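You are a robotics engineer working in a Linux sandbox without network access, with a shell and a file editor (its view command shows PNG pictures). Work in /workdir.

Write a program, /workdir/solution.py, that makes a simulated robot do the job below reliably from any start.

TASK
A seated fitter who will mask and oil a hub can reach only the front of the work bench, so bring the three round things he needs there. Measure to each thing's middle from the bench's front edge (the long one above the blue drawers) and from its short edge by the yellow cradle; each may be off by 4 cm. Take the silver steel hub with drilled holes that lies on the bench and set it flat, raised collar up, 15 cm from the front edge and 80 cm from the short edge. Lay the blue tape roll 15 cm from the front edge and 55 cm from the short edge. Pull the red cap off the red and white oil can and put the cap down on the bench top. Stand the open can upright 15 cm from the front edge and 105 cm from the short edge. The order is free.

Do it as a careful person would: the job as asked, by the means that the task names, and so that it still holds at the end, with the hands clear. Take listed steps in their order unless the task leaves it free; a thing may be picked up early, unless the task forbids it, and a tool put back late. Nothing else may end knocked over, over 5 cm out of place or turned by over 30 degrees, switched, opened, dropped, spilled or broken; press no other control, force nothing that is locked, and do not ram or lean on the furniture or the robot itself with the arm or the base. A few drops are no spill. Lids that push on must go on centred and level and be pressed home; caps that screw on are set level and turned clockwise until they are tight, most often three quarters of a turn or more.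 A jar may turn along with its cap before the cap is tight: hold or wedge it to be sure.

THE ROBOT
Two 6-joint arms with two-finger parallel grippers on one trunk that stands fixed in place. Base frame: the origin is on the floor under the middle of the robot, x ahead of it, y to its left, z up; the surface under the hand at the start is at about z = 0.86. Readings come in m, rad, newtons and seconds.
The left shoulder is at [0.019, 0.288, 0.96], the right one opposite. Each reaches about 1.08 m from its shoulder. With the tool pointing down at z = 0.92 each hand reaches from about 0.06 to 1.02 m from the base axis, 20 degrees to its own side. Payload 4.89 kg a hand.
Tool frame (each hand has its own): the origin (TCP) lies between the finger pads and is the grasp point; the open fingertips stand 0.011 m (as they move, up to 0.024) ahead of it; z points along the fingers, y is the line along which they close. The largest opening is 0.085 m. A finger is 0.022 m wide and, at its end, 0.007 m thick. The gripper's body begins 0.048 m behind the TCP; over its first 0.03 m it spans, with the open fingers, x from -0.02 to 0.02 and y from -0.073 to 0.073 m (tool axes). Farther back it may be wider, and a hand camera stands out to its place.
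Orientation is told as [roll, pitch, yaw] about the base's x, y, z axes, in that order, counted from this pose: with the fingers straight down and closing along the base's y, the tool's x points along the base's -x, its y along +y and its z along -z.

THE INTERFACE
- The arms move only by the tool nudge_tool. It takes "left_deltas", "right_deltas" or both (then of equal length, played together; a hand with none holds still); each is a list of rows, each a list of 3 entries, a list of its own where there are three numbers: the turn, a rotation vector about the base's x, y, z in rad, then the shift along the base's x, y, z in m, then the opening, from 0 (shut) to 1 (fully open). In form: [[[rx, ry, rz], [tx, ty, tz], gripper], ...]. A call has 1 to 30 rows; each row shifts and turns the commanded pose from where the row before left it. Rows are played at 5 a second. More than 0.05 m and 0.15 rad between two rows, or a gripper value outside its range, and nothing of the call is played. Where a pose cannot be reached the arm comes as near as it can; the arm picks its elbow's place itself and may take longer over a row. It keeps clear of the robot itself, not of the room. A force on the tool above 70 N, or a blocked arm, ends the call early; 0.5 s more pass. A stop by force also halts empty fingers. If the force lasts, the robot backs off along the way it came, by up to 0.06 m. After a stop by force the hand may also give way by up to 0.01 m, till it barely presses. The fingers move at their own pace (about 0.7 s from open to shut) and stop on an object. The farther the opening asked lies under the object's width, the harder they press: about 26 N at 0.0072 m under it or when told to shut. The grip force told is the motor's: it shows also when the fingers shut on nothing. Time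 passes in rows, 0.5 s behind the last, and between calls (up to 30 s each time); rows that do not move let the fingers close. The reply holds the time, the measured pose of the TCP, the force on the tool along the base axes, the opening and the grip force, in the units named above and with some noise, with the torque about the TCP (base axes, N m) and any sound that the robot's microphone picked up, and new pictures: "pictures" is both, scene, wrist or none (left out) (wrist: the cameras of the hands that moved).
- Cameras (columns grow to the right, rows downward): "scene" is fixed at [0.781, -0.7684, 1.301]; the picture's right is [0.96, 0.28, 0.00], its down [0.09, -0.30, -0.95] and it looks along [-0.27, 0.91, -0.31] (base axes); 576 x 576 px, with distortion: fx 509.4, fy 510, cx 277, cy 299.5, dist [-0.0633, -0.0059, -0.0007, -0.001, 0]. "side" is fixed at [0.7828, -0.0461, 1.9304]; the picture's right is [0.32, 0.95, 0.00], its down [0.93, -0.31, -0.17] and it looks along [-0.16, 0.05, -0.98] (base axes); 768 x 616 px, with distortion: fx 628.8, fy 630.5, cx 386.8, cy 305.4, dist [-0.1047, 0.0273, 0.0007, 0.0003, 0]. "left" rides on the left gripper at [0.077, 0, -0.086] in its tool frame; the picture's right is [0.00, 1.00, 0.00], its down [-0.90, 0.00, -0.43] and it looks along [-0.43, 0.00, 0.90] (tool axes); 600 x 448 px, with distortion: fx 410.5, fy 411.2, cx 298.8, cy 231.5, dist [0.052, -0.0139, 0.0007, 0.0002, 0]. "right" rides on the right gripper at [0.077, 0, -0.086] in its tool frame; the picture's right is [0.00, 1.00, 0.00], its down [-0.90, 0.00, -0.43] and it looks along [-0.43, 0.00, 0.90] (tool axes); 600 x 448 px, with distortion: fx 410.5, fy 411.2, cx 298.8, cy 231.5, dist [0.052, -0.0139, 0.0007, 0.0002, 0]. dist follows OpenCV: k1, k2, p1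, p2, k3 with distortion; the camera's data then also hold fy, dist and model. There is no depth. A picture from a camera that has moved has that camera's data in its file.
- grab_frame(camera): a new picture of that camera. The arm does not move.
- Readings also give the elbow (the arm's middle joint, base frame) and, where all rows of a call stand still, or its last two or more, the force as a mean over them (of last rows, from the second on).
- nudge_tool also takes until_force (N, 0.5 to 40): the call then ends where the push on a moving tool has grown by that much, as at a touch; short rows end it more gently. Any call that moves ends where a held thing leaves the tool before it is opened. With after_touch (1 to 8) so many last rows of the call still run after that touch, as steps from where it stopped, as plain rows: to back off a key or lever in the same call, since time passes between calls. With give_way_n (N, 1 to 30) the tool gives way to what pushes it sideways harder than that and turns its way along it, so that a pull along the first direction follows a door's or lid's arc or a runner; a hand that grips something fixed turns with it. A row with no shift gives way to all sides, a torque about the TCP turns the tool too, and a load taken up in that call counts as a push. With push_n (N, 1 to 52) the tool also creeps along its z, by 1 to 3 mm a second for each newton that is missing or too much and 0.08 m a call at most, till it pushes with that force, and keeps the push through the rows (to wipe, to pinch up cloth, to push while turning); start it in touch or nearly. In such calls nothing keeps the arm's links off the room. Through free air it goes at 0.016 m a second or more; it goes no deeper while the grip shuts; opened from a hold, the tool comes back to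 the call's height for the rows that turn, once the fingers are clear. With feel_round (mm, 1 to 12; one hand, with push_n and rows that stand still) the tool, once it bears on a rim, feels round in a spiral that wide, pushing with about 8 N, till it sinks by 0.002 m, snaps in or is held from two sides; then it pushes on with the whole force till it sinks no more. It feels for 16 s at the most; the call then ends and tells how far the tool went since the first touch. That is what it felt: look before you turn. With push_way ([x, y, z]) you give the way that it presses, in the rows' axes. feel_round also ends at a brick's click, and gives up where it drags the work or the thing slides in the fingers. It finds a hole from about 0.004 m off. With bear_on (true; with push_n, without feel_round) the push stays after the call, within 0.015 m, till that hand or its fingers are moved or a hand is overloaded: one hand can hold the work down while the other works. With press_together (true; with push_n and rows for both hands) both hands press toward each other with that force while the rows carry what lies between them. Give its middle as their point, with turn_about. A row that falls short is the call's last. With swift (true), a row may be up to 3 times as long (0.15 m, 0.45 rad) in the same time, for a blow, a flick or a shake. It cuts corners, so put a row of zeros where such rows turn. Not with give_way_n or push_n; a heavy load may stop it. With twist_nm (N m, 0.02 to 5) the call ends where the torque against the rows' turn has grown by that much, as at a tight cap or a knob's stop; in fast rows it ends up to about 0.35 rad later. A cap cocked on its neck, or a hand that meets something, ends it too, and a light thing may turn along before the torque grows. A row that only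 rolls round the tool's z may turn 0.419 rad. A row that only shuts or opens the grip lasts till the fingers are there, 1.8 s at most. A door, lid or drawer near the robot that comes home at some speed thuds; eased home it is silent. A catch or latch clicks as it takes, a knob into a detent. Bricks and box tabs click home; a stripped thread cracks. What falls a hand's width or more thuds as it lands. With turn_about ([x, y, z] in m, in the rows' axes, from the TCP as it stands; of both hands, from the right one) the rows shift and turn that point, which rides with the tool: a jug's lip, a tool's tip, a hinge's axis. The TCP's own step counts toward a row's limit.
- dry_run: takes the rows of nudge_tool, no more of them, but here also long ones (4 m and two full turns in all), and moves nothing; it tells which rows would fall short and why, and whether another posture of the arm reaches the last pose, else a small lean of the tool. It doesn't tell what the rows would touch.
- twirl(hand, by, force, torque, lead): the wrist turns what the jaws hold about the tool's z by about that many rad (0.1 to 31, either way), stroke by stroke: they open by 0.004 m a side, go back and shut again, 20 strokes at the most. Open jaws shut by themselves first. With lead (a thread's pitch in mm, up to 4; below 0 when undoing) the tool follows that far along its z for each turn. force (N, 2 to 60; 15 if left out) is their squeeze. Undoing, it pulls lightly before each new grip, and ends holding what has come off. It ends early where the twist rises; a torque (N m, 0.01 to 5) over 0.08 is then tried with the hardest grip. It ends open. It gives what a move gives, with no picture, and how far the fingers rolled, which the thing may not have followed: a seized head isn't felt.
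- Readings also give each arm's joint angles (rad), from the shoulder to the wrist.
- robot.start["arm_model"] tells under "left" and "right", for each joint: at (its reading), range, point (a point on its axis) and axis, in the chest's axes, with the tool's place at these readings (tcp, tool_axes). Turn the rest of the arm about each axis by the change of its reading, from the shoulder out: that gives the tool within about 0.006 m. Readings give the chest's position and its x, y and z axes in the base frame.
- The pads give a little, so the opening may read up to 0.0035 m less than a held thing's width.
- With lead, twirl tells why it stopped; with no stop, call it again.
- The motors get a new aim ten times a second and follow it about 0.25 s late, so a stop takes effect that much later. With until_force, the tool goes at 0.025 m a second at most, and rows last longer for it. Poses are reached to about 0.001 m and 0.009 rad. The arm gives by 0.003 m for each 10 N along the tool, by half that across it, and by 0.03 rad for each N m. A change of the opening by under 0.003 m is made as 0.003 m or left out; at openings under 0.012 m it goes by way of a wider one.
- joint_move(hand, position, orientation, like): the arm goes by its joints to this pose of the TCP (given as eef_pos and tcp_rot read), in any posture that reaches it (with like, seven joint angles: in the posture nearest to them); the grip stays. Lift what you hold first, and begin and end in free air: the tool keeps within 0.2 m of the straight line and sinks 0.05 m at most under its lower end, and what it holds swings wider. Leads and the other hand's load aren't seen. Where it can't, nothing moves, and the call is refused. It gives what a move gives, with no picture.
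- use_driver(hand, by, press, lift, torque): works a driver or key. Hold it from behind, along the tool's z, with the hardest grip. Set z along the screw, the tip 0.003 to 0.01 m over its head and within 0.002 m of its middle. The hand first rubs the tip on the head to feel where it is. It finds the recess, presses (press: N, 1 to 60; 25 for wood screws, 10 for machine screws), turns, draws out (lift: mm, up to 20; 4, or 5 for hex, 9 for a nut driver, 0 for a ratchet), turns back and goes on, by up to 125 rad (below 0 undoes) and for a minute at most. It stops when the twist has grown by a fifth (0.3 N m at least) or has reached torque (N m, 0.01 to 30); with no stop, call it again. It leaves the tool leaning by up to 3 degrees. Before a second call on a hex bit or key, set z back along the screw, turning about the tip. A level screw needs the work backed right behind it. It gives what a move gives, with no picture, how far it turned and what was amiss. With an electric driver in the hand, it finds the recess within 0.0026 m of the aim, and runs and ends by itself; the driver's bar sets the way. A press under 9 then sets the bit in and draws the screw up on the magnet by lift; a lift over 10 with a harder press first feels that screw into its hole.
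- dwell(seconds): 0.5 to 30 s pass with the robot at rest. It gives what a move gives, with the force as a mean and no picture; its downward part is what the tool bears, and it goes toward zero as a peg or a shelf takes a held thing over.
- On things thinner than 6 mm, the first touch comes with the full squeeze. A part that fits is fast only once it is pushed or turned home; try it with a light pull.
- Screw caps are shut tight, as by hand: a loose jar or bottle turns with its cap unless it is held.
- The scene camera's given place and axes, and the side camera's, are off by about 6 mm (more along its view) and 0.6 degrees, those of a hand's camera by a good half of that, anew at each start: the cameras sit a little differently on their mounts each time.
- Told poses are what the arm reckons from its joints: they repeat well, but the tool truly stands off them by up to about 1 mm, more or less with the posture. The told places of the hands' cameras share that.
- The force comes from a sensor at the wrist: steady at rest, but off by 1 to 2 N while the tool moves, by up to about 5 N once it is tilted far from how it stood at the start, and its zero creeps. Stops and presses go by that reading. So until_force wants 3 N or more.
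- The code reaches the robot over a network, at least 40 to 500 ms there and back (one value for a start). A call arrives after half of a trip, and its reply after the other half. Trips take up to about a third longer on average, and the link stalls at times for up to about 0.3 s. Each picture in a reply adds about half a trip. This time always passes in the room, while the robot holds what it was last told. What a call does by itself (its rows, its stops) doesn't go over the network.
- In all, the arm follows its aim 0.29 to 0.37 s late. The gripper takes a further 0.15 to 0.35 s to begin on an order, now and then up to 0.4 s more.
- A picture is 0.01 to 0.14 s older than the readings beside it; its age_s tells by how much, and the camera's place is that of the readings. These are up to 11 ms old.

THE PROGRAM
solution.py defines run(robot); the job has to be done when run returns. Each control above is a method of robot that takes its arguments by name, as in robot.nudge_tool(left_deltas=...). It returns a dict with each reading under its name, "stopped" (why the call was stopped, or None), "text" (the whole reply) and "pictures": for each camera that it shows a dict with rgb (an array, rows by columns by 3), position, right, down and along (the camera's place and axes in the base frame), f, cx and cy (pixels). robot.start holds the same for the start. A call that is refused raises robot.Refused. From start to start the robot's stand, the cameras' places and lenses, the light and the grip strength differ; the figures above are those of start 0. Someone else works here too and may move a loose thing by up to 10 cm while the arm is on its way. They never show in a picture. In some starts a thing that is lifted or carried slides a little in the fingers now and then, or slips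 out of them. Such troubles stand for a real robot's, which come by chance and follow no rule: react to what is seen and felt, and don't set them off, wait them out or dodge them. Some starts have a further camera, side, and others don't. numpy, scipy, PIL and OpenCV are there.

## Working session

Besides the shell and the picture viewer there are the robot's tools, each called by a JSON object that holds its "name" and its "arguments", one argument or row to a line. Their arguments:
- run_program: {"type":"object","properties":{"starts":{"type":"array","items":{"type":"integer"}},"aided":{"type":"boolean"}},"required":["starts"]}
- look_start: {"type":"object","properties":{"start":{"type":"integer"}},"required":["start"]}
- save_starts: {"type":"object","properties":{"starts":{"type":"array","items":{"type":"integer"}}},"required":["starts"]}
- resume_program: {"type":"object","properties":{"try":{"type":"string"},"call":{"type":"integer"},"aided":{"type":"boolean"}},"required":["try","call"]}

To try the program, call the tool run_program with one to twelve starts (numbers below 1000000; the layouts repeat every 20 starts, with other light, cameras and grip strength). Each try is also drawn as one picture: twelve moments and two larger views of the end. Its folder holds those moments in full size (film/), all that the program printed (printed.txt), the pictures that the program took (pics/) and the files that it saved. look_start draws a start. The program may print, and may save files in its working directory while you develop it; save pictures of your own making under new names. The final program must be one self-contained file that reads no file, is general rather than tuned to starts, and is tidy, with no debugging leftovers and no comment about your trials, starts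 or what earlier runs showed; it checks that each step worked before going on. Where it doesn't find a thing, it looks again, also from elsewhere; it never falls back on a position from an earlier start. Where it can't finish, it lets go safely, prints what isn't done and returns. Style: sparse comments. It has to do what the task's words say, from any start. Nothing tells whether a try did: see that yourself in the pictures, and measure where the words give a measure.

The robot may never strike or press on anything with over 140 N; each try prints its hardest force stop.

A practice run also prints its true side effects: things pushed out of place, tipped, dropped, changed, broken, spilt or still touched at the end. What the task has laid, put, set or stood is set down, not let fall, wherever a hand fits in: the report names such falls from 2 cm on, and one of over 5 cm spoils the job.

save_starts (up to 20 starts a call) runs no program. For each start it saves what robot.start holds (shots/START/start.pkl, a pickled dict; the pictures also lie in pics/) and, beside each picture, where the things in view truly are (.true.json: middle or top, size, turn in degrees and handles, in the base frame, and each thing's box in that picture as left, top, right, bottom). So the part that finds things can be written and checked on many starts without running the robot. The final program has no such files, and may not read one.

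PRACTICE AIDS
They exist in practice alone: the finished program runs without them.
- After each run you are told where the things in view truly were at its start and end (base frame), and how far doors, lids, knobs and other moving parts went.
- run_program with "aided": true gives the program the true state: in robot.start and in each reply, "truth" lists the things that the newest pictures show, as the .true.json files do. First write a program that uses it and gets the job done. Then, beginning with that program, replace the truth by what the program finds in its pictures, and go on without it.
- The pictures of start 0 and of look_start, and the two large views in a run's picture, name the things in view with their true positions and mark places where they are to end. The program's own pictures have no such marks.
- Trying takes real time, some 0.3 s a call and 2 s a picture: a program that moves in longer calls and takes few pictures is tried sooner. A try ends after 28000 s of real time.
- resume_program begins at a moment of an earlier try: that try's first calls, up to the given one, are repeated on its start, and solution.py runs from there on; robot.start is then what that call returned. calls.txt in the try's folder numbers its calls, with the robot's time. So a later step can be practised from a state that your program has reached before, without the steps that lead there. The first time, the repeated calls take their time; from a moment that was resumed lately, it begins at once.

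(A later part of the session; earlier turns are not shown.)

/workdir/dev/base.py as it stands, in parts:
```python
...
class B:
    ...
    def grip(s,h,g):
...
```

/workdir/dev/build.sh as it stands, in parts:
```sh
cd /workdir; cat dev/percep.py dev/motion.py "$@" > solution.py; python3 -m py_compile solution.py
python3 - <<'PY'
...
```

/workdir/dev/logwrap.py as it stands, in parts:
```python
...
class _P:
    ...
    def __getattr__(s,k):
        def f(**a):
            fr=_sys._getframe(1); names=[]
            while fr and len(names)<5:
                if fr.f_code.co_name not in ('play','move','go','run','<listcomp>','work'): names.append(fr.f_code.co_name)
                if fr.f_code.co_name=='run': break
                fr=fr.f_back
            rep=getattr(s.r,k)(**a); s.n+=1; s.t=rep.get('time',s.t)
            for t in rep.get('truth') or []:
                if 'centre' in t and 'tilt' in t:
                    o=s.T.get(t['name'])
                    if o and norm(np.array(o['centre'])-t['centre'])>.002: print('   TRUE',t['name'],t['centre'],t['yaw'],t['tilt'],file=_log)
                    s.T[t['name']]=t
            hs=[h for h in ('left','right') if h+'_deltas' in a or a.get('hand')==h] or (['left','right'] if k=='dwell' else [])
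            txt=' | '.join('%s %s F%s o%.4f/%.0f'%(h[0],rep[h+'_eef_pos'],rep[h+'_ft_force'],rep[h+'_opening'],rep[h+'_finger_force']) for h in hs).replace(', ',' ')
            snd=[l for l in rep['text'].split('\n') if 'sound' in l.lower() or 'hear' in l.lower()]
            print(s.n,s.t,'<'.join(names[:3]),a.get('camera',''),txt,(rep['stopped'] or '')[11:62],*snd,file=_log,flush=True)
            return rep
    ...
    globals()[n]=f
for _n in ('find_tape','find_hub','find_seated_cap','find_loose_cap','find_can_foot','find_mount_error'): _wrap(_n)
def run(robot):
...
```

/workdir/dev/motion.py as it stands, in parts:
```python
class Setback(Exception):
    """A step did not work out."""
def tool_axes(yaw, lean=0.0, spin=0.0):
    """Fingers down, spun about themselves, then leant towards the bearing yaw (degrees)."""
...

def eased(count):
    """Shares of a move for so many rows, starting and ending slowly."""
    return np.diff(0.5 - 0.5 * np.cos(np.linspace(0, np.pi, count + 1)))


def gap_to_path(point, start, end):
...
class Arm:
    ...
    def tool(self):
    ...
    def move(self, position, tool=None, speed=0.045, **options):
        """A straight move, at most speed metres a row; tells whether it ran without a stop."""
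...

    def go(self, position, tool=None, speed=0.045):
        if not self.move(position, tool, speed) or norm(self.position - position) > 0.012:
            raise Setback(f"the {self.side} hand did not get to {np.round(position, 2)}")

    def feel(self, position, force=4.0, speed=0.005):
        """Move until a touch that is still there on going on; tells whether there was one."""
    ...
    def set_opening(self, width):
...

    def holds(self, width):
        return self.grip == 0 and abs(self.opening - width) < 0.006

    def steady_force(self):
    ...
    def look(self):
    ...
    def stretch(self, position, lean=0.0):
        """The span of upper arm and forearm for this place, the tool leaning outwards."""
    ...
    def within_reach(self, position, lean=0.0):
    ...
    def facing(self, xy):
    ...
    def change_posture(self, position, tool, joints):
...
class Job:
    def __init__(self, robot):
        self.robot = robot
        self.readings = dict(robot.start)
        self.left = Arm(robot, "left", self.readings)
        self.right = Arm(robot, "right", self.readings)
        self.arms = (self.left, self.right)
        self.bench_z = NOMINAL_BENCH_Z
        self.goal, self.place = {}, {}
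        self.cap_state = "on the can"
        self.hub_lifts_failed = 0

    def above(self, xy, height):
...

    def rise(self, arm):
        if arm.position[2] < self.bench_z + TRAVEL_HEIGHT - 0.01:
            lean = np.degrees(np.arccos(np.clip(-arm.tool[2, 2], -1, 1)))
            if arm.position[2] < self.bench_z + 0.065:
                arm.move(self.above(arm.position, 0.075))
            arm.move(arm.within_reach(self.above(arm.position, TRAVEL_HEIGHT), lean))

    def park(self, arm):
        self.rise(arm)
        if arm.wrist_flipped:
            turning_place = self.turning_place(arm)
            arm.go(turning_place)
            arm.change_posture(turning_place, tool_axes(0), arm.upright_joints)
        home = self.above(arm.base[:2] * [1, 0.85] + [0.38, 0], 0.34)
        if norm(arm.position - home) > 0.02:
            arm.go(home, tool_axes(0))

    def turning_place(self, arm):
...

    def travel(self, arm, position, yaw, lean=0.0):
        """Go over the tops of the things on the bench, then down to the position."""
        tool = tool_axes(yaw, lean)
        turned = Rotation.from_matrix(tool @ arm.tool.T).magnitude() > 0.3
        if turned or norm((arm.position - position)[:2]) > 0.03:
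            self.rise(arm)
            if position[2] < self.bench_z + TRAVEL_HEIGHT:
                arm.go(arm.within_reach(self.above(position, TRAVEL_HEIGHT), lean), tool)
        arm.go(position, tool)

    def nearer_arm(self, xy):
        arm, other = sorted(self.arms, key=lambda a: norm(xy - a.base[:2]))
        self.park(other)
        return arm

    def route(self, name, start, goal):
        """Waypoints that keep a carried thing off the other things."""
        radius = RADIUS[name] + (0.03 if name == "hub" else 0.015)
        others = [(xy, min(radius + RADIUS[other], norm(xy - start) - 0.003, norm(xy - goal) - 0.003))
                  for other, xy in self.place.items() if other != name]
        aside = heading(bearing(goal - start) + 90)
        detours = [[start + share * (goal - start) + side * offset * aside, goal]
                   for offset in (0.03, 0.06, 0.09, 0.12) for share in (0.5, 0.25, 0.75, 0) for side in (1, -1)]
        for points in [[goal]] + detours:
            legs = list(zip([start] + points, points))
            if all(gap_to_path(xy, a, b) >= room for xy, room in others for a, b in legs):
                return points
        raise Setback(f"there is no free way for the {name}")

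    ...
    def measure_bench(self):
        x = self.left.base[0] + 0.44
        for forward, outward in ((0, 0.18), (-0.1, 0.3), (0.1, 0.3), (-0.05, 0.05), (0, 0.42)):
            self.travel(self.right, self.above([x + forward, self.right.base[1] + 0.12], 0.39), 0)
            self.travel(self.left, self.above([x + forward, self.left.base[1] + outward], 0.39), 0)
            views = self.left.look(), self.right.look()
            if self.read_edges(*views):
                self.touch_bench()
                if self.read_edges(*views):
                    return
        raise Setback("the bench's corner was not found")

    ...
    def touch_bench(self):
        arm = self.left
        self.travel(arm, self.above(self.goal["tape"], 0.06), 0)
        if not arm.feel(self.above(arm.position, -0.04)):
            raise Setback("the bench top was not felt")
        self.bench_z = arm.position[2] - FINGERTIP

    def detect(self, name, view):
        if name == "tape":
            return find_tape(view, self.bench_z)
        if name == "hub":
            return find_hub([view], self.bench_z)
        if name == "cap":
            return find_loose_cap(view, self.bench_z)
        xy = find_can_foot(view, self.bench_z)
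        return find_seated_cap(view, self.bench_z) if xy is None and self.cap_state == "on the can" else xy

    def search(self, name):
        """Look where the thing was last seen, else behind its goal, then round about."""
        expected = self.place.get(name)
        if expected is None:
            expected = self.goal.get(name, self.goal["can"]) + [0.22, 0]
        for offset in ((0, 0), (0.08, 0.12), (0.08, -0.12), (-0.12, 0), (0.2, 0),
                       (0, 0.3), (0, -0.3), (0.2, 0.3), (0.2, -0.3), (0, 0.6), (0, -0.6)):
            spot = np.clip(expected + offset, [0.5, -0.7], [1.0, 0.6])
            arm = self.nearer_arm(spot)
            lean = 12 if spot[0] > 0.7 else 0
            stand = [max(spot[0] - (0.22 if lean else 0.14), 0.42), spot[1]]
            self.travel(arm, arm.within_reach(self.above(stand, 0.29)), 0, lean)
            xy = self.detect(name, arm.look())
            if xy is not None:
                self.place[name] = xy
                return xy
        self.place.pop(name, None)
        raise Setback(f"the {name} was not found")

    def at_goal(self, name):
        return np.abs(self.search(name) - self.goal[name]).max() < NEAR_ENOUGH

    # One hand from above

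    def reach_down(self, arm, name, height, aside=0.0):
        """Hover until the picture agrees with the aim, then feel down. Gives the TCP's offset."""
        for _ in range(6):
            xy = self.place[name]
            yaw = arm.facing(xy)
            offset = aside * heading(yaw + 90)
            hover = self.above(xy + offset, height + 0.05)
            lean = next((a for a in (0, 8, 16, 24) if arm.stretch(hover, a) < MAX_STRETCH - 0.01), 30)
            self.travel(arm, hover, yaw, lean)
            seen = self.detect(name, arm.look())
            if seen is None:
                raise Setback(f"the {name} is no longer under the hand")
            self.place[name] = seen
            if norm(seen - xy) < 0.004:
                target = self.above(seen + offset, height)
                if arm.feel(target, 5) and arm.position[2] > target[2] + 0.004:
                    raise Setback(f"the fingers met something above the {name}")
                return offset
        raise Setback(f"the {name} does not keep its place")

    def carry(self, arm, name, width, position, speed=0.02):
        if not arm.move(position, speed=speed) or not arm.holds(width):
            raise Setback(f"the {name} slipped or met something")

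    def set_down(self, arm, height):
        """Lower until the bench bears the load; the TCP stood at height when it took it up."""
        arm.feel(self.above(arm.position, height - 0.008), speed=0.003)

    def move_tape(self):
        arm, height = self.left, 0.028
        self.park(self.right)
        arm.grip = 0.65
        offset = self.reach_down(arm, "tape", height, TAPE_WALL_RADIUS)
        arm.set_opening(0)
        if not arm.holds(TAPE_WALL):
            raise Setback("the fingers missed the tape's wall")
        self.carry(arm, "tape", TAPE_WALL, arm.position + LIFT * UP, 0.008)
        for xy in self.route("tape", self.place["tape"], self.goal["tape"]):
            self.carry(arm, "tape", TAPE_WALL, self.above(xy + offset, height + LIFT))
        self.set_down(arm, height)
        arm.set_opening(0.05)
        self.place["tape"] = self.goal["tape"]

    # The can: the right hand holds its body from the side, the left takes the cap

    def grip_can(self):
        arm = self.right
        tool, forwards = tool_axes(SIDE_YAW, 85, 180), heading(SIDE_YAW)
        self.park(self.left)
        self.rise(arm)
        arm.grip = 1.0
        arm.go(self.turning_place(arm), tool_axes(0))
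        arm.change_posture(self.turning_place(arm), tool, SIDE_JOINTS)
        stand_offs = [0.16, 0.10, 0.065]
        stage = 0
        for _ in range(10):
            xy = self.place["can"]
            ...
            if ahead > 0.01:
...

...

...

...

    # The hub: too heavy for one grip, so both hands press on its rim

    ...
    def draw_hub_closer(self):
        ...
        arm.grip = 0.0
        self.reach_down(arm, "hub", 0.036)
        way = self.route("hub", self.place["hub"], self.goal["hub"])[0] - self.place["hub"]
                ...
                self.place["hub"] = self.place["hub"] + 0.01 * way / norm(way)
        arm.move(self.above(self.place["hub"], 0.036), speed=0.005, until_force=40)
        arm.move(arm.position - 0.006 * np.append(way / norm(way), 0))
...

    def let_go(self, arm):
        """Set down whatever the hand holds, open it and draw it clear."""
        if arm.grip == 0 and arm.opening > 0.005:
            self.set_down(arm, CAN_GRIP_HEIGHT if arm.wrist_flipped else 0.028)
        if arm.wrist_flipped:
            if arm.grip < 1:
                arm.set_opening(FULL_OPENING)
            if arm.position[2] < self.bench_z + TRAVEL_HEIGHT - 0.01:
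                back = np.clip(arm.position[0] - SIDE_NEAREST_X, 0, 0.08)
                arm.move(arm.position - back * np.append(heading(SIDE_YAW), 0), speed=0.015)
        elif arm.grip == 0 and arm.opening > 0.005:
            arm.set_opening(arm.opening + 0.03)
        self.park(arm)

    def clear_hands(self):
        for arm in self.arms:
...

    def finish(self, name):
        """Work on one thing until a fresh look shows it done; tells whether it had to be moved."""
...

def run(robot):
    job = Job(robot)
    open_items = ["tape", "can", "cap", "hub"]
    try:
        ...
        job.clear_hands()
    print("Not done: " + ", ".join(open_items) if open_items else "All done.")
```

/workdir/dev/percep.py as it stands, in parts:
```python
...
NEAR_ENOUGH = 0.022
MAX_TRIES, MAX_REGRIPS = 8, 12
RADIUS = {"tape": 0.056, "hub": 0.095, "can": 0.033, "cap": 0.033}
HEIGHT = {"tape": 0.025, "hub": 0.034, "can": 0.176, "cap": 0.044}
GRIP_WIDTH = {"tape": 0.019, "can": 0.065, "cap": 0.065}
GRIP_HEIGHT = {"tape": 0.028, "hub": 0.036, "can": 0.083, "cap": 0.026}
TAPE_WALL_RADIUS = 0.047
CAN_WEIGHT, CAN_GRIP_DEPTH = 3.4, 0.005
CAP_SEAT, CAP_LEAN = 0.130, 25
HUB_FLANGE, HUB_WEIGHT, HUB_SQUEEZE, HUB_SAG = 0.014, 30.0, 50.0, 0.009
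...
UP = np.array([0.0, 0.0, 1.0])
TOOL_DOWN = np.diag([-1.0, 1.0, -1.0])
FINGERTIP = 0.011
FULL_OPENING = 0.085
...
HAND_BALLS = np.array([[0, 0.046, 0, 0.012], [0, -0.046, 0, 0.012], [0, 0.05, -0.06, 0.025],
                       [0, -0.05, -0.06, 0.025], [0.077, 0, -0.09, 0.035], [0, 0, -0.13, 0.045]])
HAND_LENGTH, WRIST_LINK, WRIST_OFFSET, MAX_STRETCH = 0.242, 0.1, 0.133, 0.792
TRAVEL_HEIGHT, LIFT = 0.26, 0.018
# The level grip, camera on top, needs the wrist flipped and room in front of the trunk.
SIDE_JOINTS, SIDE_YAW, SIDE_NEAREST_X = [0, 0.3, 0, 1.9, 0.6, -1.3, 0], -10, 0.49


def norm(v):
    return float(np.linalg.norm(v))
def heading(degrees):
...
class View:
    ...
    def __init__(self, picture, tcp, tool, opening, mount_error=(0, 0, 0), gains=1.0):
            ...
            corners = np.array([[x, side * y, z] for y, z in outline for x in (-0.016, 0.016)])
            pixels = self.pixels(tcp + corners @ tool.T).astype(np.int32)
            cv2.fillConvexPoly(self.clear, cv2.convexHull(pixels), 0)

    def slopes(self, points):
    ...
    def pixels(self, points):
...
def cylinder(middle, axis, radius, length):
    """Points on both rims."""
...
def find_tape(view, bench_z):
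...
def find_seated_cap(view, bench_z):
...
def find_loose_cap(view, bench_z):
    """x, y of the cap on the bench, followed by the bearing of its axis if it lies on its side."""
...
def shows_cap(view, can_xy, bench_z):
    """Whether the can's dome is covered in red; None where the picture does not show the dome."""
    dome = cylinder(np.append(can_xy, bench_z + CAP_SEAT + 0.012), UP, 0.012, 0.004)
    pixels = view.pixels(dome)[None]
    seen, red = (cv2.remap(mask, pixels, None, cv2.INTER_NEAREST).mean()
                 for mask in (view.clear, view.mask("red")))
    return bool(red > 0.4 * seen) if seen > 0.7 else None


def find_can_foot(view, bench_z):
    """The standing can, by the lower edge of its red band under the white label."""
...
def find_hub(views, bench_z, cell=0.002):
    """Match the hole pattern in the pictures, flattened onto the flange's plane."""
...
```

View /tmp/m.png

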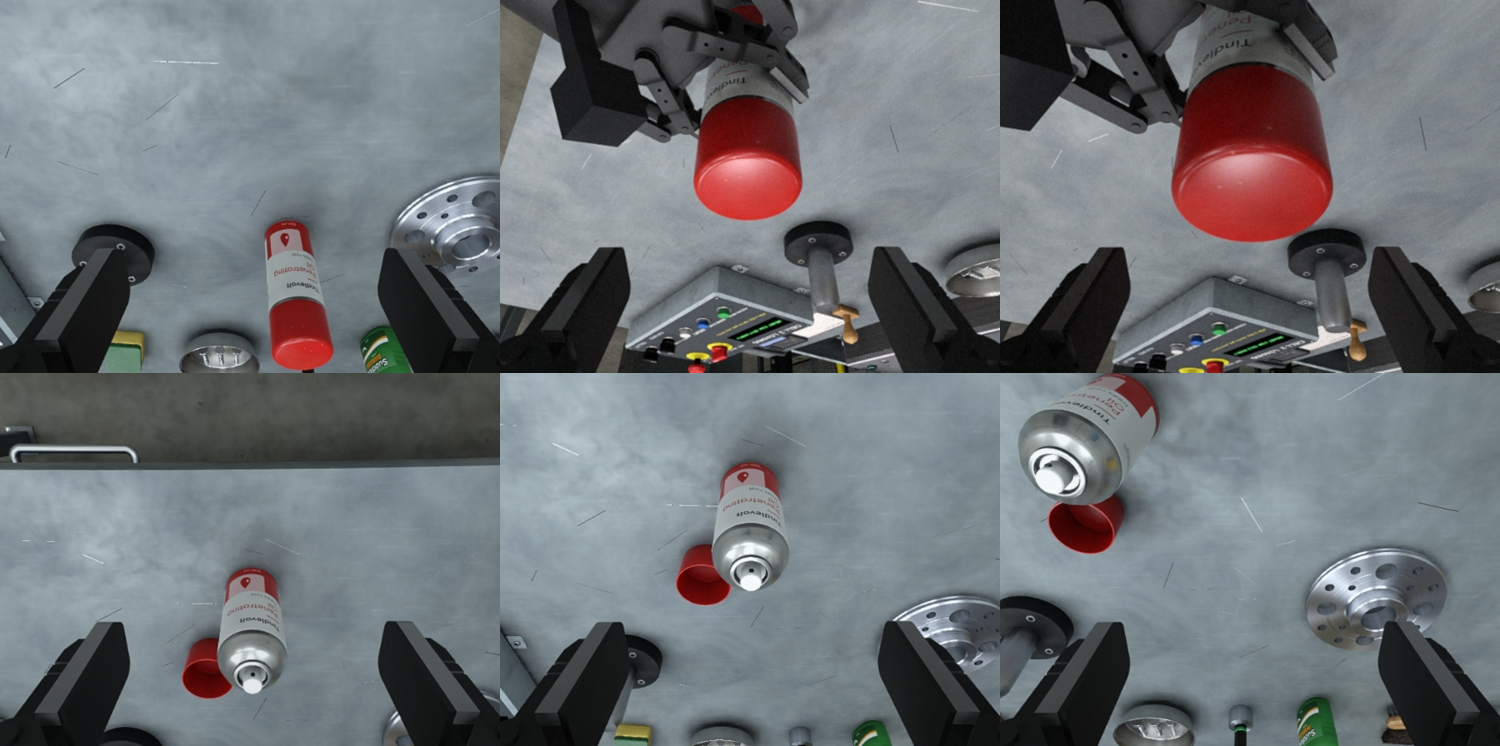

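```bash
cd /workdir && python3 - <<'E'
def rep(s,a,b):
    assert s.count(a)==1,(s.count(a),a)
    return s.replace(a,b)
def between(s,a,b,new):
    i=s.index(a); j=s.index(b,i)
    return s[:i]+new+s[j:]
p=open('dev/percep.py').read()
p=rep(p,'''            pixels = self.pixels(tcp + corners @ tool.T).astype(np.int32)
            cv2.fillConvexPoly(self.clear, cv2.convexHull(pixels), 0)
''','''            self.hide(tcp + corners @ tool.T)

    def hide(self, points):
        cv2.fillConvexPoly(self.clear, cv2.convexHull(self.pixels(points).astype(np.int32)), 0)
''')
open('dev/percep.py','w').write(p)

m=open('dev/motion.py').read()
m=rep(m,'''def eased(count):''','''def lean_of(tool):
    return float(np.degrees(np.arccos(np.clip(-tool[2, 2], -1, 1))))


def eased(count):''')
m=rep(m,'''    def go(self, position, tool=None, speed=0.045):
        if not self.move(position, tool, speed) or''','''    def go(self, position, tool=None, speed=0.045, **options):
        if not self.move(position, tool, speed, **options) or''')
m=rep(m,'''    def holds(self, width):
        return self.grip == 0 and abs(self.opening - width) < 0.006
''','''    def holds(self, name):
        return self.grip == 0 and -0.008 < self.opening - GRIP_WIDTH[name] < 0.006

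    def shut_on(self, name):
        self.set_opening(0)
        if not self.holds(name):
            raise Setback(f"the fingers missed the {name}")

    def carry(self, name, position, speed=0.02):
        if not self.move(position, speed=speed) or not self.holds(name):
            raise Setback(f"the {name} slipped or met something")
''')
m=rep(m,'''        self.cap_state = "on the can"
        self.hub_lifts_failed = 0
''','''        self.capped, self.cap_put_down, self.cap_axis = True, False, None
        self.hub_lifts_failed = 0
''')
m=between(m,'    def rise(self, arm):','    def park(self','''    def rise(self, arm):
        if arm.position[2] < self.bench_z + 0.065:
            arm.move(self.above(arm.position, 0.075))
        if arm.position[2] < self.bench_z + TRAVEL_HEIGHT - 0.01:
            arm.move(arm.within_reach(self.above(arm.position, TRAVEL_HEIGHT), lean_of(arm.tool)))

''')
m=between(m,'    def travel(self','    def nearer_arm','''    def travel(self, arm, position, tool, **options):
        """Go over the tops of the things on the bench, then down to the position."""
        turned = Rotation.from_matrix(tool @ arm.tool.T).magnitude() > 0.3
        if turned or norm((arm.position - position)[:2]) > 0.03:
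            self.rise(arm)
            if position[2] < self.bench_z + TRAVEL_HEIGHT:
                arm.go(arm.within_reach(self.above(position, TRAVEL_HEIGHT), lean_of(tool)), tool)
        arm.go(position, tool, **options)

''')
m=rep(m,'''    def route(self, name, start, goal):''','''    def hand_room(self, name, position, tool):
        """The least gap between the open hand at this thing and the other things."""
        middles = position + HAND_BALLS[:, :3] @ tool.T
        return min((norm(middle[:2] - xy) - radius - RADIUS[other]
                    for middle, radius in zip(middles, HAND_BALLS[:, 3]) for other, xy in self.place.items()
                    if other != name and middle[2] - radius < self.bench_z + HEIGHT[other]), default=1.0)

    def route(self, name, start, goal):''')
m=m.replace('0.39), 0)','0.39), TOOL_DOWN)').replace('self.above(self.goal["tape"], 0.06), 0)','self.above(self.goal["tape"], 0.06), TOOL_DOWN)').replace('tool_axes(0)','TOOL_DOWN')
m=between(m,'    def detect(self','    def search(self','''    def detect(self, name, view):
        if name == "tape":
            return find_tape(view, self.bench_z)
        if name == "hub":
            return find_hub([view], self.bench_z)
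        return self.detect_can(view) if name == "can" else self.detect_cap(view)

    def detect_can(self, view):
        xy = find_can_foot(view, self.bench_z)
        if xy is None:
            return find_seated_cap(view, self.bench_z) if self.capped else None
        # A cap that slipped may have fallen back onto the can.
        if not self.capped and not self.cap_put_down:
            self.capped = shows_cap(view, xy, self.bench_z)
        return xy

    def detect_cap(self, view):
        if "can" in self.place:
            view.hide(cylinder(self.above(self.place["can"], 0.075), UP, RADIUS["can"] + 0.004, 0.15))
        pose = find_loose_cap(view, self.bench_z)
        if pose is None:
            return None
        self.cap_axis = pose[2] if len(pose) > 2 else None
        return pose[:2]

''')
m=rep(m,'arm.within_reach(self.above(stand, 0.29)), 0, lean)','arm.within_reach(self.above(stand, 0.29)), tool_axes(0, lean))')
m=between(m,'    def at_goal(self','    # The hub: too heavy','''    # One hand from above

    def choose_tool(self, arm, name, xy):
        """Lean as far as the reach needs; take the cap across its round side, clear of the rest."""
        position, yaw = self.above(xy, GRIP_HEIGHT[name]), arm.facing(self.place[name])
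        lean = next((a for a in (0, 8, 16, 24) if arm.stretch(position + 0.05 * UP, a) < MAX_STRETCH - 0.01), 30)
        spins = [0]
        if name == "cap" and self.cap_axis is None:
            spins = range(-120, 121, 15)
        elif name == "cap":
            spins = [(self.cap_axis - yaw + limit) % 180 - limit for limit in (45, 135)]
        return max((tool_axes(yaw, lean, spin) for spin in sorted(spins, key=abs)),
                   key=lambda tool: min(self.hand_room(name, position, tool), 0.03))

    def reach_down(self, arm, name, aside=0.0):
        """Hover until the picture agrees with the aim, then feel down to the height of the grip."""
        for _ in range(6):
            xy = self.place[name]
            offset = aside * heading(arm.facing(xy) + 90)
            self.travel(arm, self.above(xy + offset, GRIP_HEIGHT[name] + 0.05),
                        self.choose_tool(arm, name, xy + offset), until_force=8)
            seen = self.detect(name, arm.look())
            if seen is None:
                raise Setback(f"the {name} is no longer under the hand")
            self.place[name] = seen
            if norm(seen - xy) < 0.004:
                self.feel_down(arm, name, self.above(seen + offset, GRIP_HEIGHT[name]))
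                return
        raise Setback(f"the {name} does not keep its place")

    def feel_down(self, arm, name, target):
        if arm.feel(target, 5) and arm.position[2] > target[2] + 0.004:
            raise Setback(f"the fingers met something above the {name}")

    def set_down(self, arm, name):
        arm.feel(self.above(arm.position, GRIP_HEIGHT[name] - 0.008), speed=0.003)

    def take_to(self, arm, name, goal):
        """Grip what is between the fingers, carry it just above the bench and set it down."""
        offset = arm.position[:2] - self.place[name]
        route = self.route(name, self.place[name], goal)
        arm.shut_on(name)
        arm.carry(name, arm.position + LIFT * UP, 0.008)
        for xy in route:
            arm.carry(name, self.above(xy + offset, GRIP_HEIGHT[name] + LIFT))
        self.set_down(arm, name)
        arm.set_opening(GRIP_WIDTH[name] + 0.03)
        self.place[name] = goal

    def move_tape(self):
        self.park(self.right)
        self.left.grip = 0.65
        self.reach_down(self.left, "tape", TAPE_WALL_RADIUS)
        self.take_to(self.left, "tape", self.goal["tape"])

    def lane_room(self, xy):
        """How far the cap at this place stays off the ways of the hub and the tape."""
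        return min(gap_to_path(xy, self.place.get(name, self.goal[name]), self.goal[name]) - RADIUS[name] - 0.095
                   for name in ("hub", "tape"))

    def move_cap(self):
        """Take the cap up from where it fell and put it down out of the way."""
        start = self.place["cap"]
        arm = self.nearer_arm(start)

        def room(xy, tool):
            return min(self.hand_room("cap", self.above(p, GRIP_HEIGHT["cap"]), tool)
                       for p in np.linspace(start, xy, 12))

        if room(start, self.choose_tool(arm, "cap", start)) < 0.005:
            print("The cap fell where no hand fits in; it stays there on the bench top.")
        else:
            arm.grip = 1.0
            self.reach_down(arm, "cap")
            start = self.place["cap"]
            spots = [xy for xy in self.cap_spots(arm, LIFT + 0.05, lean_of(arm.tool))
                     if room(xy, arm.tool) > min(room(start, arm.tool), 0.02) - 0.002]
            self.take_to(arm, "cap", max([start] + spots, key=lambda xy: min(self.lane_room(xy), 0)))
        self.cap_put_down = True

    def cap_spots(self, arm, height, lean):
        """Places behind the can in this hand's reach, the nearest first."""
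        spots = [self.goal["can"] + distance * heading(angle)
                 for distance in (0.14, 0.16, 0.19) for angle in range(0, 91, 5)]
        return [xy for xy in spots if arm.stretch(self.above(xy, height), lean) < MAX_STRETCH + 0.005]

    # The can: the right hand holds its body from the side, the left takes the cap

    def level_hand(self):
        arm = self.right
        self.park(self.left)
        self.rise(arm)
        arm.grip = 1.0
        arm.go(self.turning_place(arm), TOOL_DOWN)
        arm.change_posture(self.turning_place(arm), tool_axes(SIDE_YAW, 85, 180), SIDE_JOINTS)

    def grip_can(self, stage=0):
        """Close in by stages, looking at each. Gives the force on the empty hand."""
        arm, forwards = self.right, heading(SIDE_YAW)
        for _ in range(10):
            xy = self.place["can"]
            stand_off, extra_height, tolerance = SIDE_STAGES[stage]
            stand_off = min(stand_off, max(xy[0] - SIDE_NEAREST_X, SIDE_STAGES[-1][0]))
            target = self.above(xy - stand_off * forwards, GRIP_HEIGHT["can"] + extra_height)
            if arm.position[2] > target[2] + 0.1:
                arm.go([*target[:2], arm.position[2]])
            ahead = (arm.position - target)[:2] @ forwards
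            if ahead > 0.01:
                arm.go(arm.position - ahead * np.append(forwards, 0), speed=0.02)
            arm.go(target, tool_axes(SIDE_YAW, 85, 180), 0.03)
            seen = self.detect("can", arm.look())
            if seen is None:
                raise Setback("the can is no longer in front of the hand")
            self.place["can"] = seen
            stage = stage + 1 if norm(seen - xy) < tolerance else min(stage, 1)
            if stage == len(SIDE_STAGES):
                break
        else:
            raise Setback("the can does not keep its place")
        target = self.above(self.place["can"] + CAN_GRIP_DEPTH * forwards, GRIP_HEIGHT["can"])
        if arm.feel(target) and norm(arm.position - target) > 0.005:
            raise Setback("the fingers met something on the way to the can")
        empty = arm.steady_force()
        arm.shut_on("can")
        return empty

    def carry_can(self, empty):
        """Carry the can slowly, weighing it on the way; tells whether it stayed in the hand."""
        arm, depth = self.right, CAN_GRIP_DEPTH * heading(SIDE_YAW)
        route = self.route("can", self.place["can"], self.goal["can"])
        arm.carry("can", arm.position + LIFT * UP, 0.006)
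        for _ in range(30):
            self.place["can"] = arm.position[:2] - depth
            load = empty - arm.steady_force()
            if load[2] < 0.5 * CAN_WEIGHT or norm(load[:2]) > 4 or not arm.holds("can"):
                return False
            if norm(route[0] - self.place["can"]) < 0.004:
                route = route[1:]
                if not route:
                    return True
            way = route[0] - self.place["can"]
            stop = arm.position[:2] + way / np.ceil(norm(way) / 0.07)
            arm.move(self.above(stop, GRIP_HEIGHT["can"] + LIFT), speed=0.005, until_force=3)
        return False

    def pull_cap(self):
        arm, height = self.left, CAP_SEAT + GRIP_HEIGHT["cap"]
        xy = self.place["can"]
        yaw = arm.facing(xy)
        spot = max(self.cap_spots(arm, height + CAP_LIFT, CAP_LEAN), key=lambda xy: min(self.lane_room(xy), 0))
        arm.grip = 1.0
        for clearance, back in ((0.10, 0.05), (0.055, 0.0)):
            self.travel(arm, self.above(xy - back * heading(yaw), height + clearance), tool_axes(yaw, CAP_LEAN))
            view = arm.look()
            seen = find_seated_cap(view, self.bench_z)
            if seen is not None and norm(seen - self.place["can"]) < 0.02:
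                xy = seen
            elif not shows_cap(view, xy, self.bench_z):
                raise Setback("the cap is not over the holding hand")
        target = self.above(xy, height)
        self.feel_down(arm, "cap", target)
        empty = arm.steady_force()[2]
        arm.shut_on("cap")
        arm.move(arm.position + 0.012 * UP, speed=0.003)
        if empty - arm.steady_force()[2] > 0.7 * CAN_WEIGHT:
            raise Setback("the cap did not come off")
        self.capped, self.place["cap"] = False, spot
        arm.carry("cap", target + CAP_LIFT * UP, 0.015)
        arm.carry("cap", self.above(spot, height + CAP_LIFT), 0.03)
        arm.carry("cap", self.above(spot, GRIP_HEIGHT["cap"] + 0.03), 0.03)
        self.set_down(arm, "cap")
        self.cap_put_down = arm.holds("cap")
        arm.set_opening(FULL_OPENING)

    def move_can(self):
        self.level_hand()
        empty = self.grip_can()
        for _ in range(MAX_REGRIPS):
            if norm(self.place["can"] - self.goal["can"]) < 0.012:
                break
            arrived = self.carry_can(empty)
            self.set_down(self.right, "can")
            if not arrived:
                print("The can slid down in the fingers; gripping it anew.")
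                self.right.set_opening(FULL_OPENING)
                empty = self.grip_can(len(SIDE_STAGES) - 1)
        else:
            raise Setback("the can keeps sliding")
        if self.capped:
            self.pull_cap()
            self.park(self.left)
        self.let_go(self.right)

''')
m=rep(m,'self.reach_down(arm, "hub", 0.036)','self.reach_down(arm, "hub")')
m=rep(m,'self.above(self.place["hub"], 0.036)','self.above(self.place["hub"], GRIP_HEIGHT["hub"])')
m=between(m,'    def let_go(self','    def clear_hands','''    def let_go(self, arm):
        """Set down whatever the hand holds, open it and draw it clear."""
        if arm.grip == 0:
            arm.set_opening(0)
        if arm.grip == 0 and arm.opening > 0.005:
            self.set_down(arm, "can" if arm.wrist_flipped else "tape")
            arm.set_opening(arm.opening + 0.03)
        if arm.wrist_flipped and arm.position[2] < self.bench_z + TRAVEL_HEIGHT - 0.01:
            back = np.clip(arm.position[0] - SIDE_NEAREST_X, 0, 0.08)
            arm.move(arm.position - back * np.append(heading(SIDE_YAW), 0), speed=0.015)
        self.park(arm)

''')
m=between(m,'    def finish(self','def run(robot)','''    def looks_done(self, name):
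        if name == "cap":
            if self.capped:
                raise Setback("the cap is still on the can")
            self.search("cap")
            return self.cap_put_down
        in_place = np.abs(self.search(name) - self.goal[name]).max() < NEAR_ENOUGH
        return in_place and not (name == "can" and self.capped)

    def work(self, open_items):
        """Go over the things until a whole round of fresh looks finds nothing left to do."""
        self.measure_bench()
        for name in ("can", "hub"):
            try:
                self.search(name)
            except Setback as trouble:
                print(f"At the first look {trouble}")
        steps = {"tape": self.move_tape, "can": self.move_can, "cap": self.move_cap, "hub": self.move_hub}
        tries = dict.fromkeys(steps, 0)
        for _ in range(4):
            tries_before = dict(tries)
            for name, step in steps.items():
                open_items.add(name)
                while tries[name] < MAX_TRIES:
                    try:
                        if self.looks_done(name):
                            open_items.remove(name)
                            break
                        step()
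                    except (Setback, self.robot.Refused) as trouble:
                        print(f"Setback: {trouble}")
                        self.clear_hands()
                    tries[name] += 1
            if tries == tries_before:
                return


''')
m=rep(m,'open_items = ["tape", "can", "cap", "hub"]','open_items = set(RADIUS)')
m=rep(m,'", ".join(open_items)','", ".join(sorted(open_items))')
open('dev/motion.py','w').write(m)

p=open('dev/percep.py').read()
p=rep(p,'CAP_SEAT, CAP_LEAN = 0.130, 25','CAP_SEAT, CAP_LIFT, CAP_LEAN = 0.130, 0.054, 25')
p=rep(p,'''-10, 0.49
''','''-10, 0.49
# Stand-off from the can, extra height, and how well the picture must agree with the aim.
SIDE_STAGES = [(0.16, 0.04, 0.03), (0.10, 0.015, 0.015), (0.065, 0.0, 0.006)]
''')
p=rep(p,'''    """Whether the can's dome is covered in red; None where the picture does not show the dome."""''','''    """Whether the can's dome is covered in red."""''')
p=rep(p,'''    pixels = view.pixels(dome)[None]
    seen, red = (cv2.remap(mask, pixels, None, cv2.INTER_NEAREST).mean()
                 for mask in (view.clear, view.mask("red")))
    return bool(red > 0.4 * seen) if seen > 0.7 else None
''','''    return bool(cv2.remap(view.mask("red"), view.pixels(dome)[None], None, cv2.INTER_NEAREST).mean() > 0.4)
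''')
open('dev/percep.py','w').write(p)
w=open('dev/logwrap.py').read()
w=w.replace("'find_mount_error')","'find_mount_error','shows_cap')").replace("[11:62]","[:120]").replace("if o and norm","if o and t['name']!='bolt' and norm")
open('dev/logwrap.py','w').write(w)
E
sh dev/build.sh dev/logwrap.py
```

```text
undefined set() unused {'_'}
```

{"name": "run_program", "arguments": {
  "starts": [0,25],
  "aided": true
}}

```text
start 0: the program ran to its end; ended at 300 s after 143 calls; force stops 0; side effects: none; picture: runs/008_start0/film.png
truly, at the start (base frame, m): drilled steel hub middle [0.82, 0.06, 0.877], turned -90.0 degrees; work bench top [0.84, -0.25, 0.86], turned -90.0 degrees; masking tape middle [0.88, 0.32, 0.872], turned -90.0 degrees; penetrating oil can middle [0.83, -0.18, 0.941], turned -90.0 degrees
truly, at the end (base frame, m): drilled steel hub middle [0.569, 0.015, 0.877], turned -90.0 degrees; work bench top [0.84, -0.25, 0.86], turned -90.0 degrees; masking tape middle [0.57, 0.266, 0.872], turned -90.0 degrees; penetrating oil can middle [0.565, -0.234, 0.941], turned -90.0 degrees; lid middle [0.709, -0.236, 0.883], turned -90.0 degrees
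truly, parts that move: left bench drawer slides from 0 (shut) to 340 (open) mm: 0 at the start, 0 to 0 on the way, 0 at the end; small spray bottle trigger turns from 0 (shut) to 20 (open) degrees: -0 at the start, -0 to -0 on the way, -0 at the end; feeder index button slides from 0 (shut) to 4 (open) mm: -0 at the start, -0 to -0 on the way, -0 at the end
All done.

start 25: the program ran to its end; ended at 324 s after 141 calls; force stops 0; side effects: none; picture: runs/008_start25/film.png
truly, at the start (base frame, m): drilled steel hub middle [0.82, 0.01, 0.877], turned -90.0 degrees; work bench top [0.84, -0.3, 0.86], turned -90.0 degrees; masking tape middle [0.88, 0.27, 0.872], turned -90.0 degrees; penetrating oil can middle [0.83, -0.23, 0.941], turned -90.0 degrees; lid middle [0.83, -0.23, 1.013], turned -90.0 degrees
truly, at the end (base frame, m): drilled steel hub middle [0.568, -0.031, 0.877], turned -90.0 degrees; work bench top [0.84, -0.3, 0.86], turned -90.0 degrees; masking tape middle [0.568, 0.221, 0.872], turned -92.0 degrees; penetrating oil can middle [0.568, -0.282, 0.941], turned -90.0 degrees; lid middle [0.708, -0.258, 0.883], turned -90.0 degrees
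truly, parts that move: left bench drawer slides from 0 (shut) to 340 (open) mm: 0 at the start, 0 to 0 on the way, 0 at the end; small spray bottle trigger turns from 0 (shut) to 20 (open) degrees: -0 at the start, -0 to -0 on the way, -0 at the end; right bench drawer slides from 0 (shut) to 340 (open) mm: 0 at the start, 0 to 0 on the way, 0 at the end
All done.
```

```bash
cd /workdir && for s in 25 0; do grep -v "TRUE lid" runs/008_start$s/log.txt | grep -B1 -E "carry_can|set_down<move_can|grip_can" | sed -e 's/l \[0.4[0-9]* 0.35[0-9]* 1.[0-9]*\] F\[[^]]*\] o0.0[0-9]*\/[0-9]* |//' | cut -c1-230 | tail -32; echo; done
```

```text
37 92.4 change_posture<level_hand<move_can  r [0.5799 -0.2946 1.2196] F[2.1 -4.3 4.3] o0.0851/0 
38 94.3 grip_can<move_can  r [0.6706 -0.2003 1.22] F[1.4 -5.1 4.4] o0.0851/0 
39 97.9 grip_can<move_can  r [0.6705 -0.2018 0.9834] F[1.9 -4.6 4.6] o0.0851/0 
40 97.9 look<grip_can<move_can right  
      find_can_foot [ 0.8321 -0.2302]
41 100.0 grip_can<move_can  r [0.7335 -0.213 0.9582] F[1.3 -4.5 3.8] o0.0851/0 
42 100.0 look<grip_can<move_can right  
      find_can_foot [ 0.832 -0.23 ]
43 101.8 grip_can<move_can  r [0.7676 -0.2188 0.9428] F[1.4 -4.8 4.5] o0.0851/0 
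44 101.8 look<grip_can<move_can right  
      find_can_foot [ 0.8318 -0.2298]
45 107.7 feel<grip_can<move_can  r [0.8364 -0.2308 0.9424] F[1.1 -4.7 4.1] o0.0851/0 
46 108.9 steady_force<grip_can<move_can   r [0.8364 -0.2308 0.9425] F[1.3 -5.2 4.5] o0.0851/0 
47 111.1 set_opening<shut_on<grip_can  r [0.8364 -0.2308 0.9425] F[1.2 -4.9 4.5] o0.0648/21 
   TRUE penetrating oil can [0.83, -0.23, 0.959] -90.0 0
48 113.0 carry<carry_can<move_can  r [0.8367 -0.2309 0.9605] F[1.1 -5.1 1.1] o0.0648/22 
49 114.3 steady_force<carry_can<move_can   r [0.8367 -0.2309 0.9604] F[1.5 -5.3 1.1] o0.0648/22 
   TRUE penetrating oil can [0.765, -0.243, 0.959] -90.0 0
50 119.6 carry_can<move_can  r [0.7717 -0.2432 0.9604] F[2.4 -4.0 1.3] o0.0648/22 
51 120.8 steady_force<carry_can<move_can   r [0.7717 -0.2431 0.9603] F[2.4 -4.6 1.6] o0.0648/22 
   TRUE penetrating oil can [0.7, -0.256, 0.96] -90.0 0
52 126.2 carry_can<move_can  r [0.7062 -0.2561 0.9614] F[2.5 -4.5 1.8] o0.0648/22 
53 127.5 steady_force<carry_can<move_can   r [0.7062 -0.2561 0.9614] F[1.9 -4.8 1.4] o0.0648/22 
   TRUE penetrating oil can [0.634, -0.269, 0.96] -90.0 0
54 132.8 carry_can<move_can  r [0.6403 -0.269 0.9617] F[2.4 -4.5 1.2] o0.0648/22 
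55 134.0 steady_force<carry_can<move_can   r [0.6403 -0.269 0.9617] F[2.4 -4.6 1.1] o0.0648/22 
   TRUE penetrating oil can [0.567, -0.282, 0.96] -90.0 0
56 139.4 carry_can<move_can  r [0.5737 -0.2822 0.9616] F[2.2 -4.6 1.3] o0.0648/22 
57 140.7 steady_force<carry_can<move_can   r [0.5738 -0.2822 0.9617] F[2.3 -4.5 1.4] o0.0648/22 
   TRUE penetrating oil can [0.568, -0.282, 0.941] -90.0 0
58 143.7 feel<set_down<move_can  r [0.5745 -0.2822 0.9426] F[1.6 -4.7 1.4] o0.0648/22 stopped in row 11 (right hand): the force on the tool changed by as much as was asked; the commanded pose now lies on th
59 145.1 feel<set_down<move_can  r [0.5745 -0.2822 0.9425] F[1.6 -5.0 4.6] o0.0648/22 stopped in row 3 (right hand): the force on the tool changed by as much as was asked; the commanded pose now lies on the

37 84.6 change_posture<level_hand<move_can  r [0.5799 -0.2946 1.2193] F[2.0 2.4 -1.6] o0.0852/0 
38 86.5 grip_can<move_can  r [0.6694 -0.1521 1.2192] F[1.2 0.9 -2.0] o0.0852/0 
39 89.9 grip_can<move_can  r [0.6699 -0.1534 0.9821] F[1.5 2.2 -1.0] o0.0852/0 
40 89.9 look<grip_can<move_can right  
      find_can_foot [ 0.8352 -0.1813]
41 91.7 grip_can<move_can  r [0.7364 -0.1636 0.9577] F[1.3 1.7 -1.4] o0.0852/0 
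42 91.7 look<grip_can<move_can right  
      find_can_foot [ 0.8338 -0.1813]
43 93.0 grip_can<move_can  r [0.7695 -0.1699 0.9429] F[1.6 1.1 -2.1] o0.0852/0 
44 93.0 look<grip_can<move_can right  
      find_can_foot [ 0.8329 -0.1812]
45 98.4 feel<grip_can<move_can  r [0.8375 -0.1821 0.942] F[1.3 2.2 -1.8] o0.0852/0 
46 99.5 steady_force<grip_can<move_can   r [0.8375 -0.1821 0.942] F[1.2 2.4 -1.7] o0.0852/0 
47 102.0 set_opening<shut_on<grip_can  r [0.8375 -0.182 0.9421] F[1.1 2.1 -1.5] o0.0648/26 
   TRUE penetrating oil can [0.831, -0.18, 0.958] -90.0 0
48 103.7 carry<carry_can<move_can  r [0.8383 -0.1816 0.96] F[1.1 1.8 -5.7] o0.0648/26 
49 104.8 steady_force<carry_can<move_can   r [0.8383 -0.1815 0.96] F[1.2 1.8 -5.6] o0.0648/26 
   TRUE penetrating oil can [0.764, -0.195, 0.959] -90.0 0
50 110.0 carry_can<move_can  r [0.7721 -0.196 0.9599] F[1.7 2.2 -4.8] o0.0648/26 
51 111.2 steady_force<carry_can<move_can   r [0.7721 -0.196 0.9598] F[1.8 2.1 -4.8] o0.0648/26 
   TRUE penetrating oil can [0.699, -0.208, 0.959] -90.0 0
52 116.3 carry_can<move_can  r [0.7061 -0.2092 0.9603] F[1.8 1.9 -5.6] o0.0648/26 
53 117.5 steady_force<carry_can<move_can   r [0.7061 -0.2092 0.9604] F[1.8 2.0 -5.6] o0.0648/25 
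   TRUE penetrating oil can [0.632, -0.221, 0.959] -90.0 0
54 122.6 carry_can<move_can  r [0.6393 -0.2227 0.9605] F[1.9 1.6 -5.3] o0.0648/26 
55 123.8 steady_force<carry_can<move_can   r [0.6394 -0.2226 0.9605] F[1.9 1.8 -5.6] o0.0648/26 
   TRUE penetrating oil can [0.566, -0.234, 0.959] -90.0 0
56 128.9 carry_can<move_can  r [0.5737 -0.2352 0.9606] F[2.0 1.5 -4.5] o0.0648/25 
57 130.1 steady_force<carry_can<move_can   r [0.5737 -0.2352 0.9605] F[1.5 1.7 -4.7] o0.0648/26 
   TRUE penetrating oil can [0.566, -0.234, 0.941] -90.0 0
58 132.9 feel<set_down<move_can  r [0.5734 -0.2356 0.9422] F[2.0 2.2 -2.0] o0.0648/25 stopped in row 11 (right hand): the force on the tool changed by as much as was asked; the commanded pose now lies on th
59 134.3 feel<set_down<move_can  r [0.5734 -0.2356 0.9422] F[2.2 2.7 -1.5] o0.0648/26 stopped in row 4 (right hand): the force on the tool changed by as much as was asked; the commanded pose now lies on the
```

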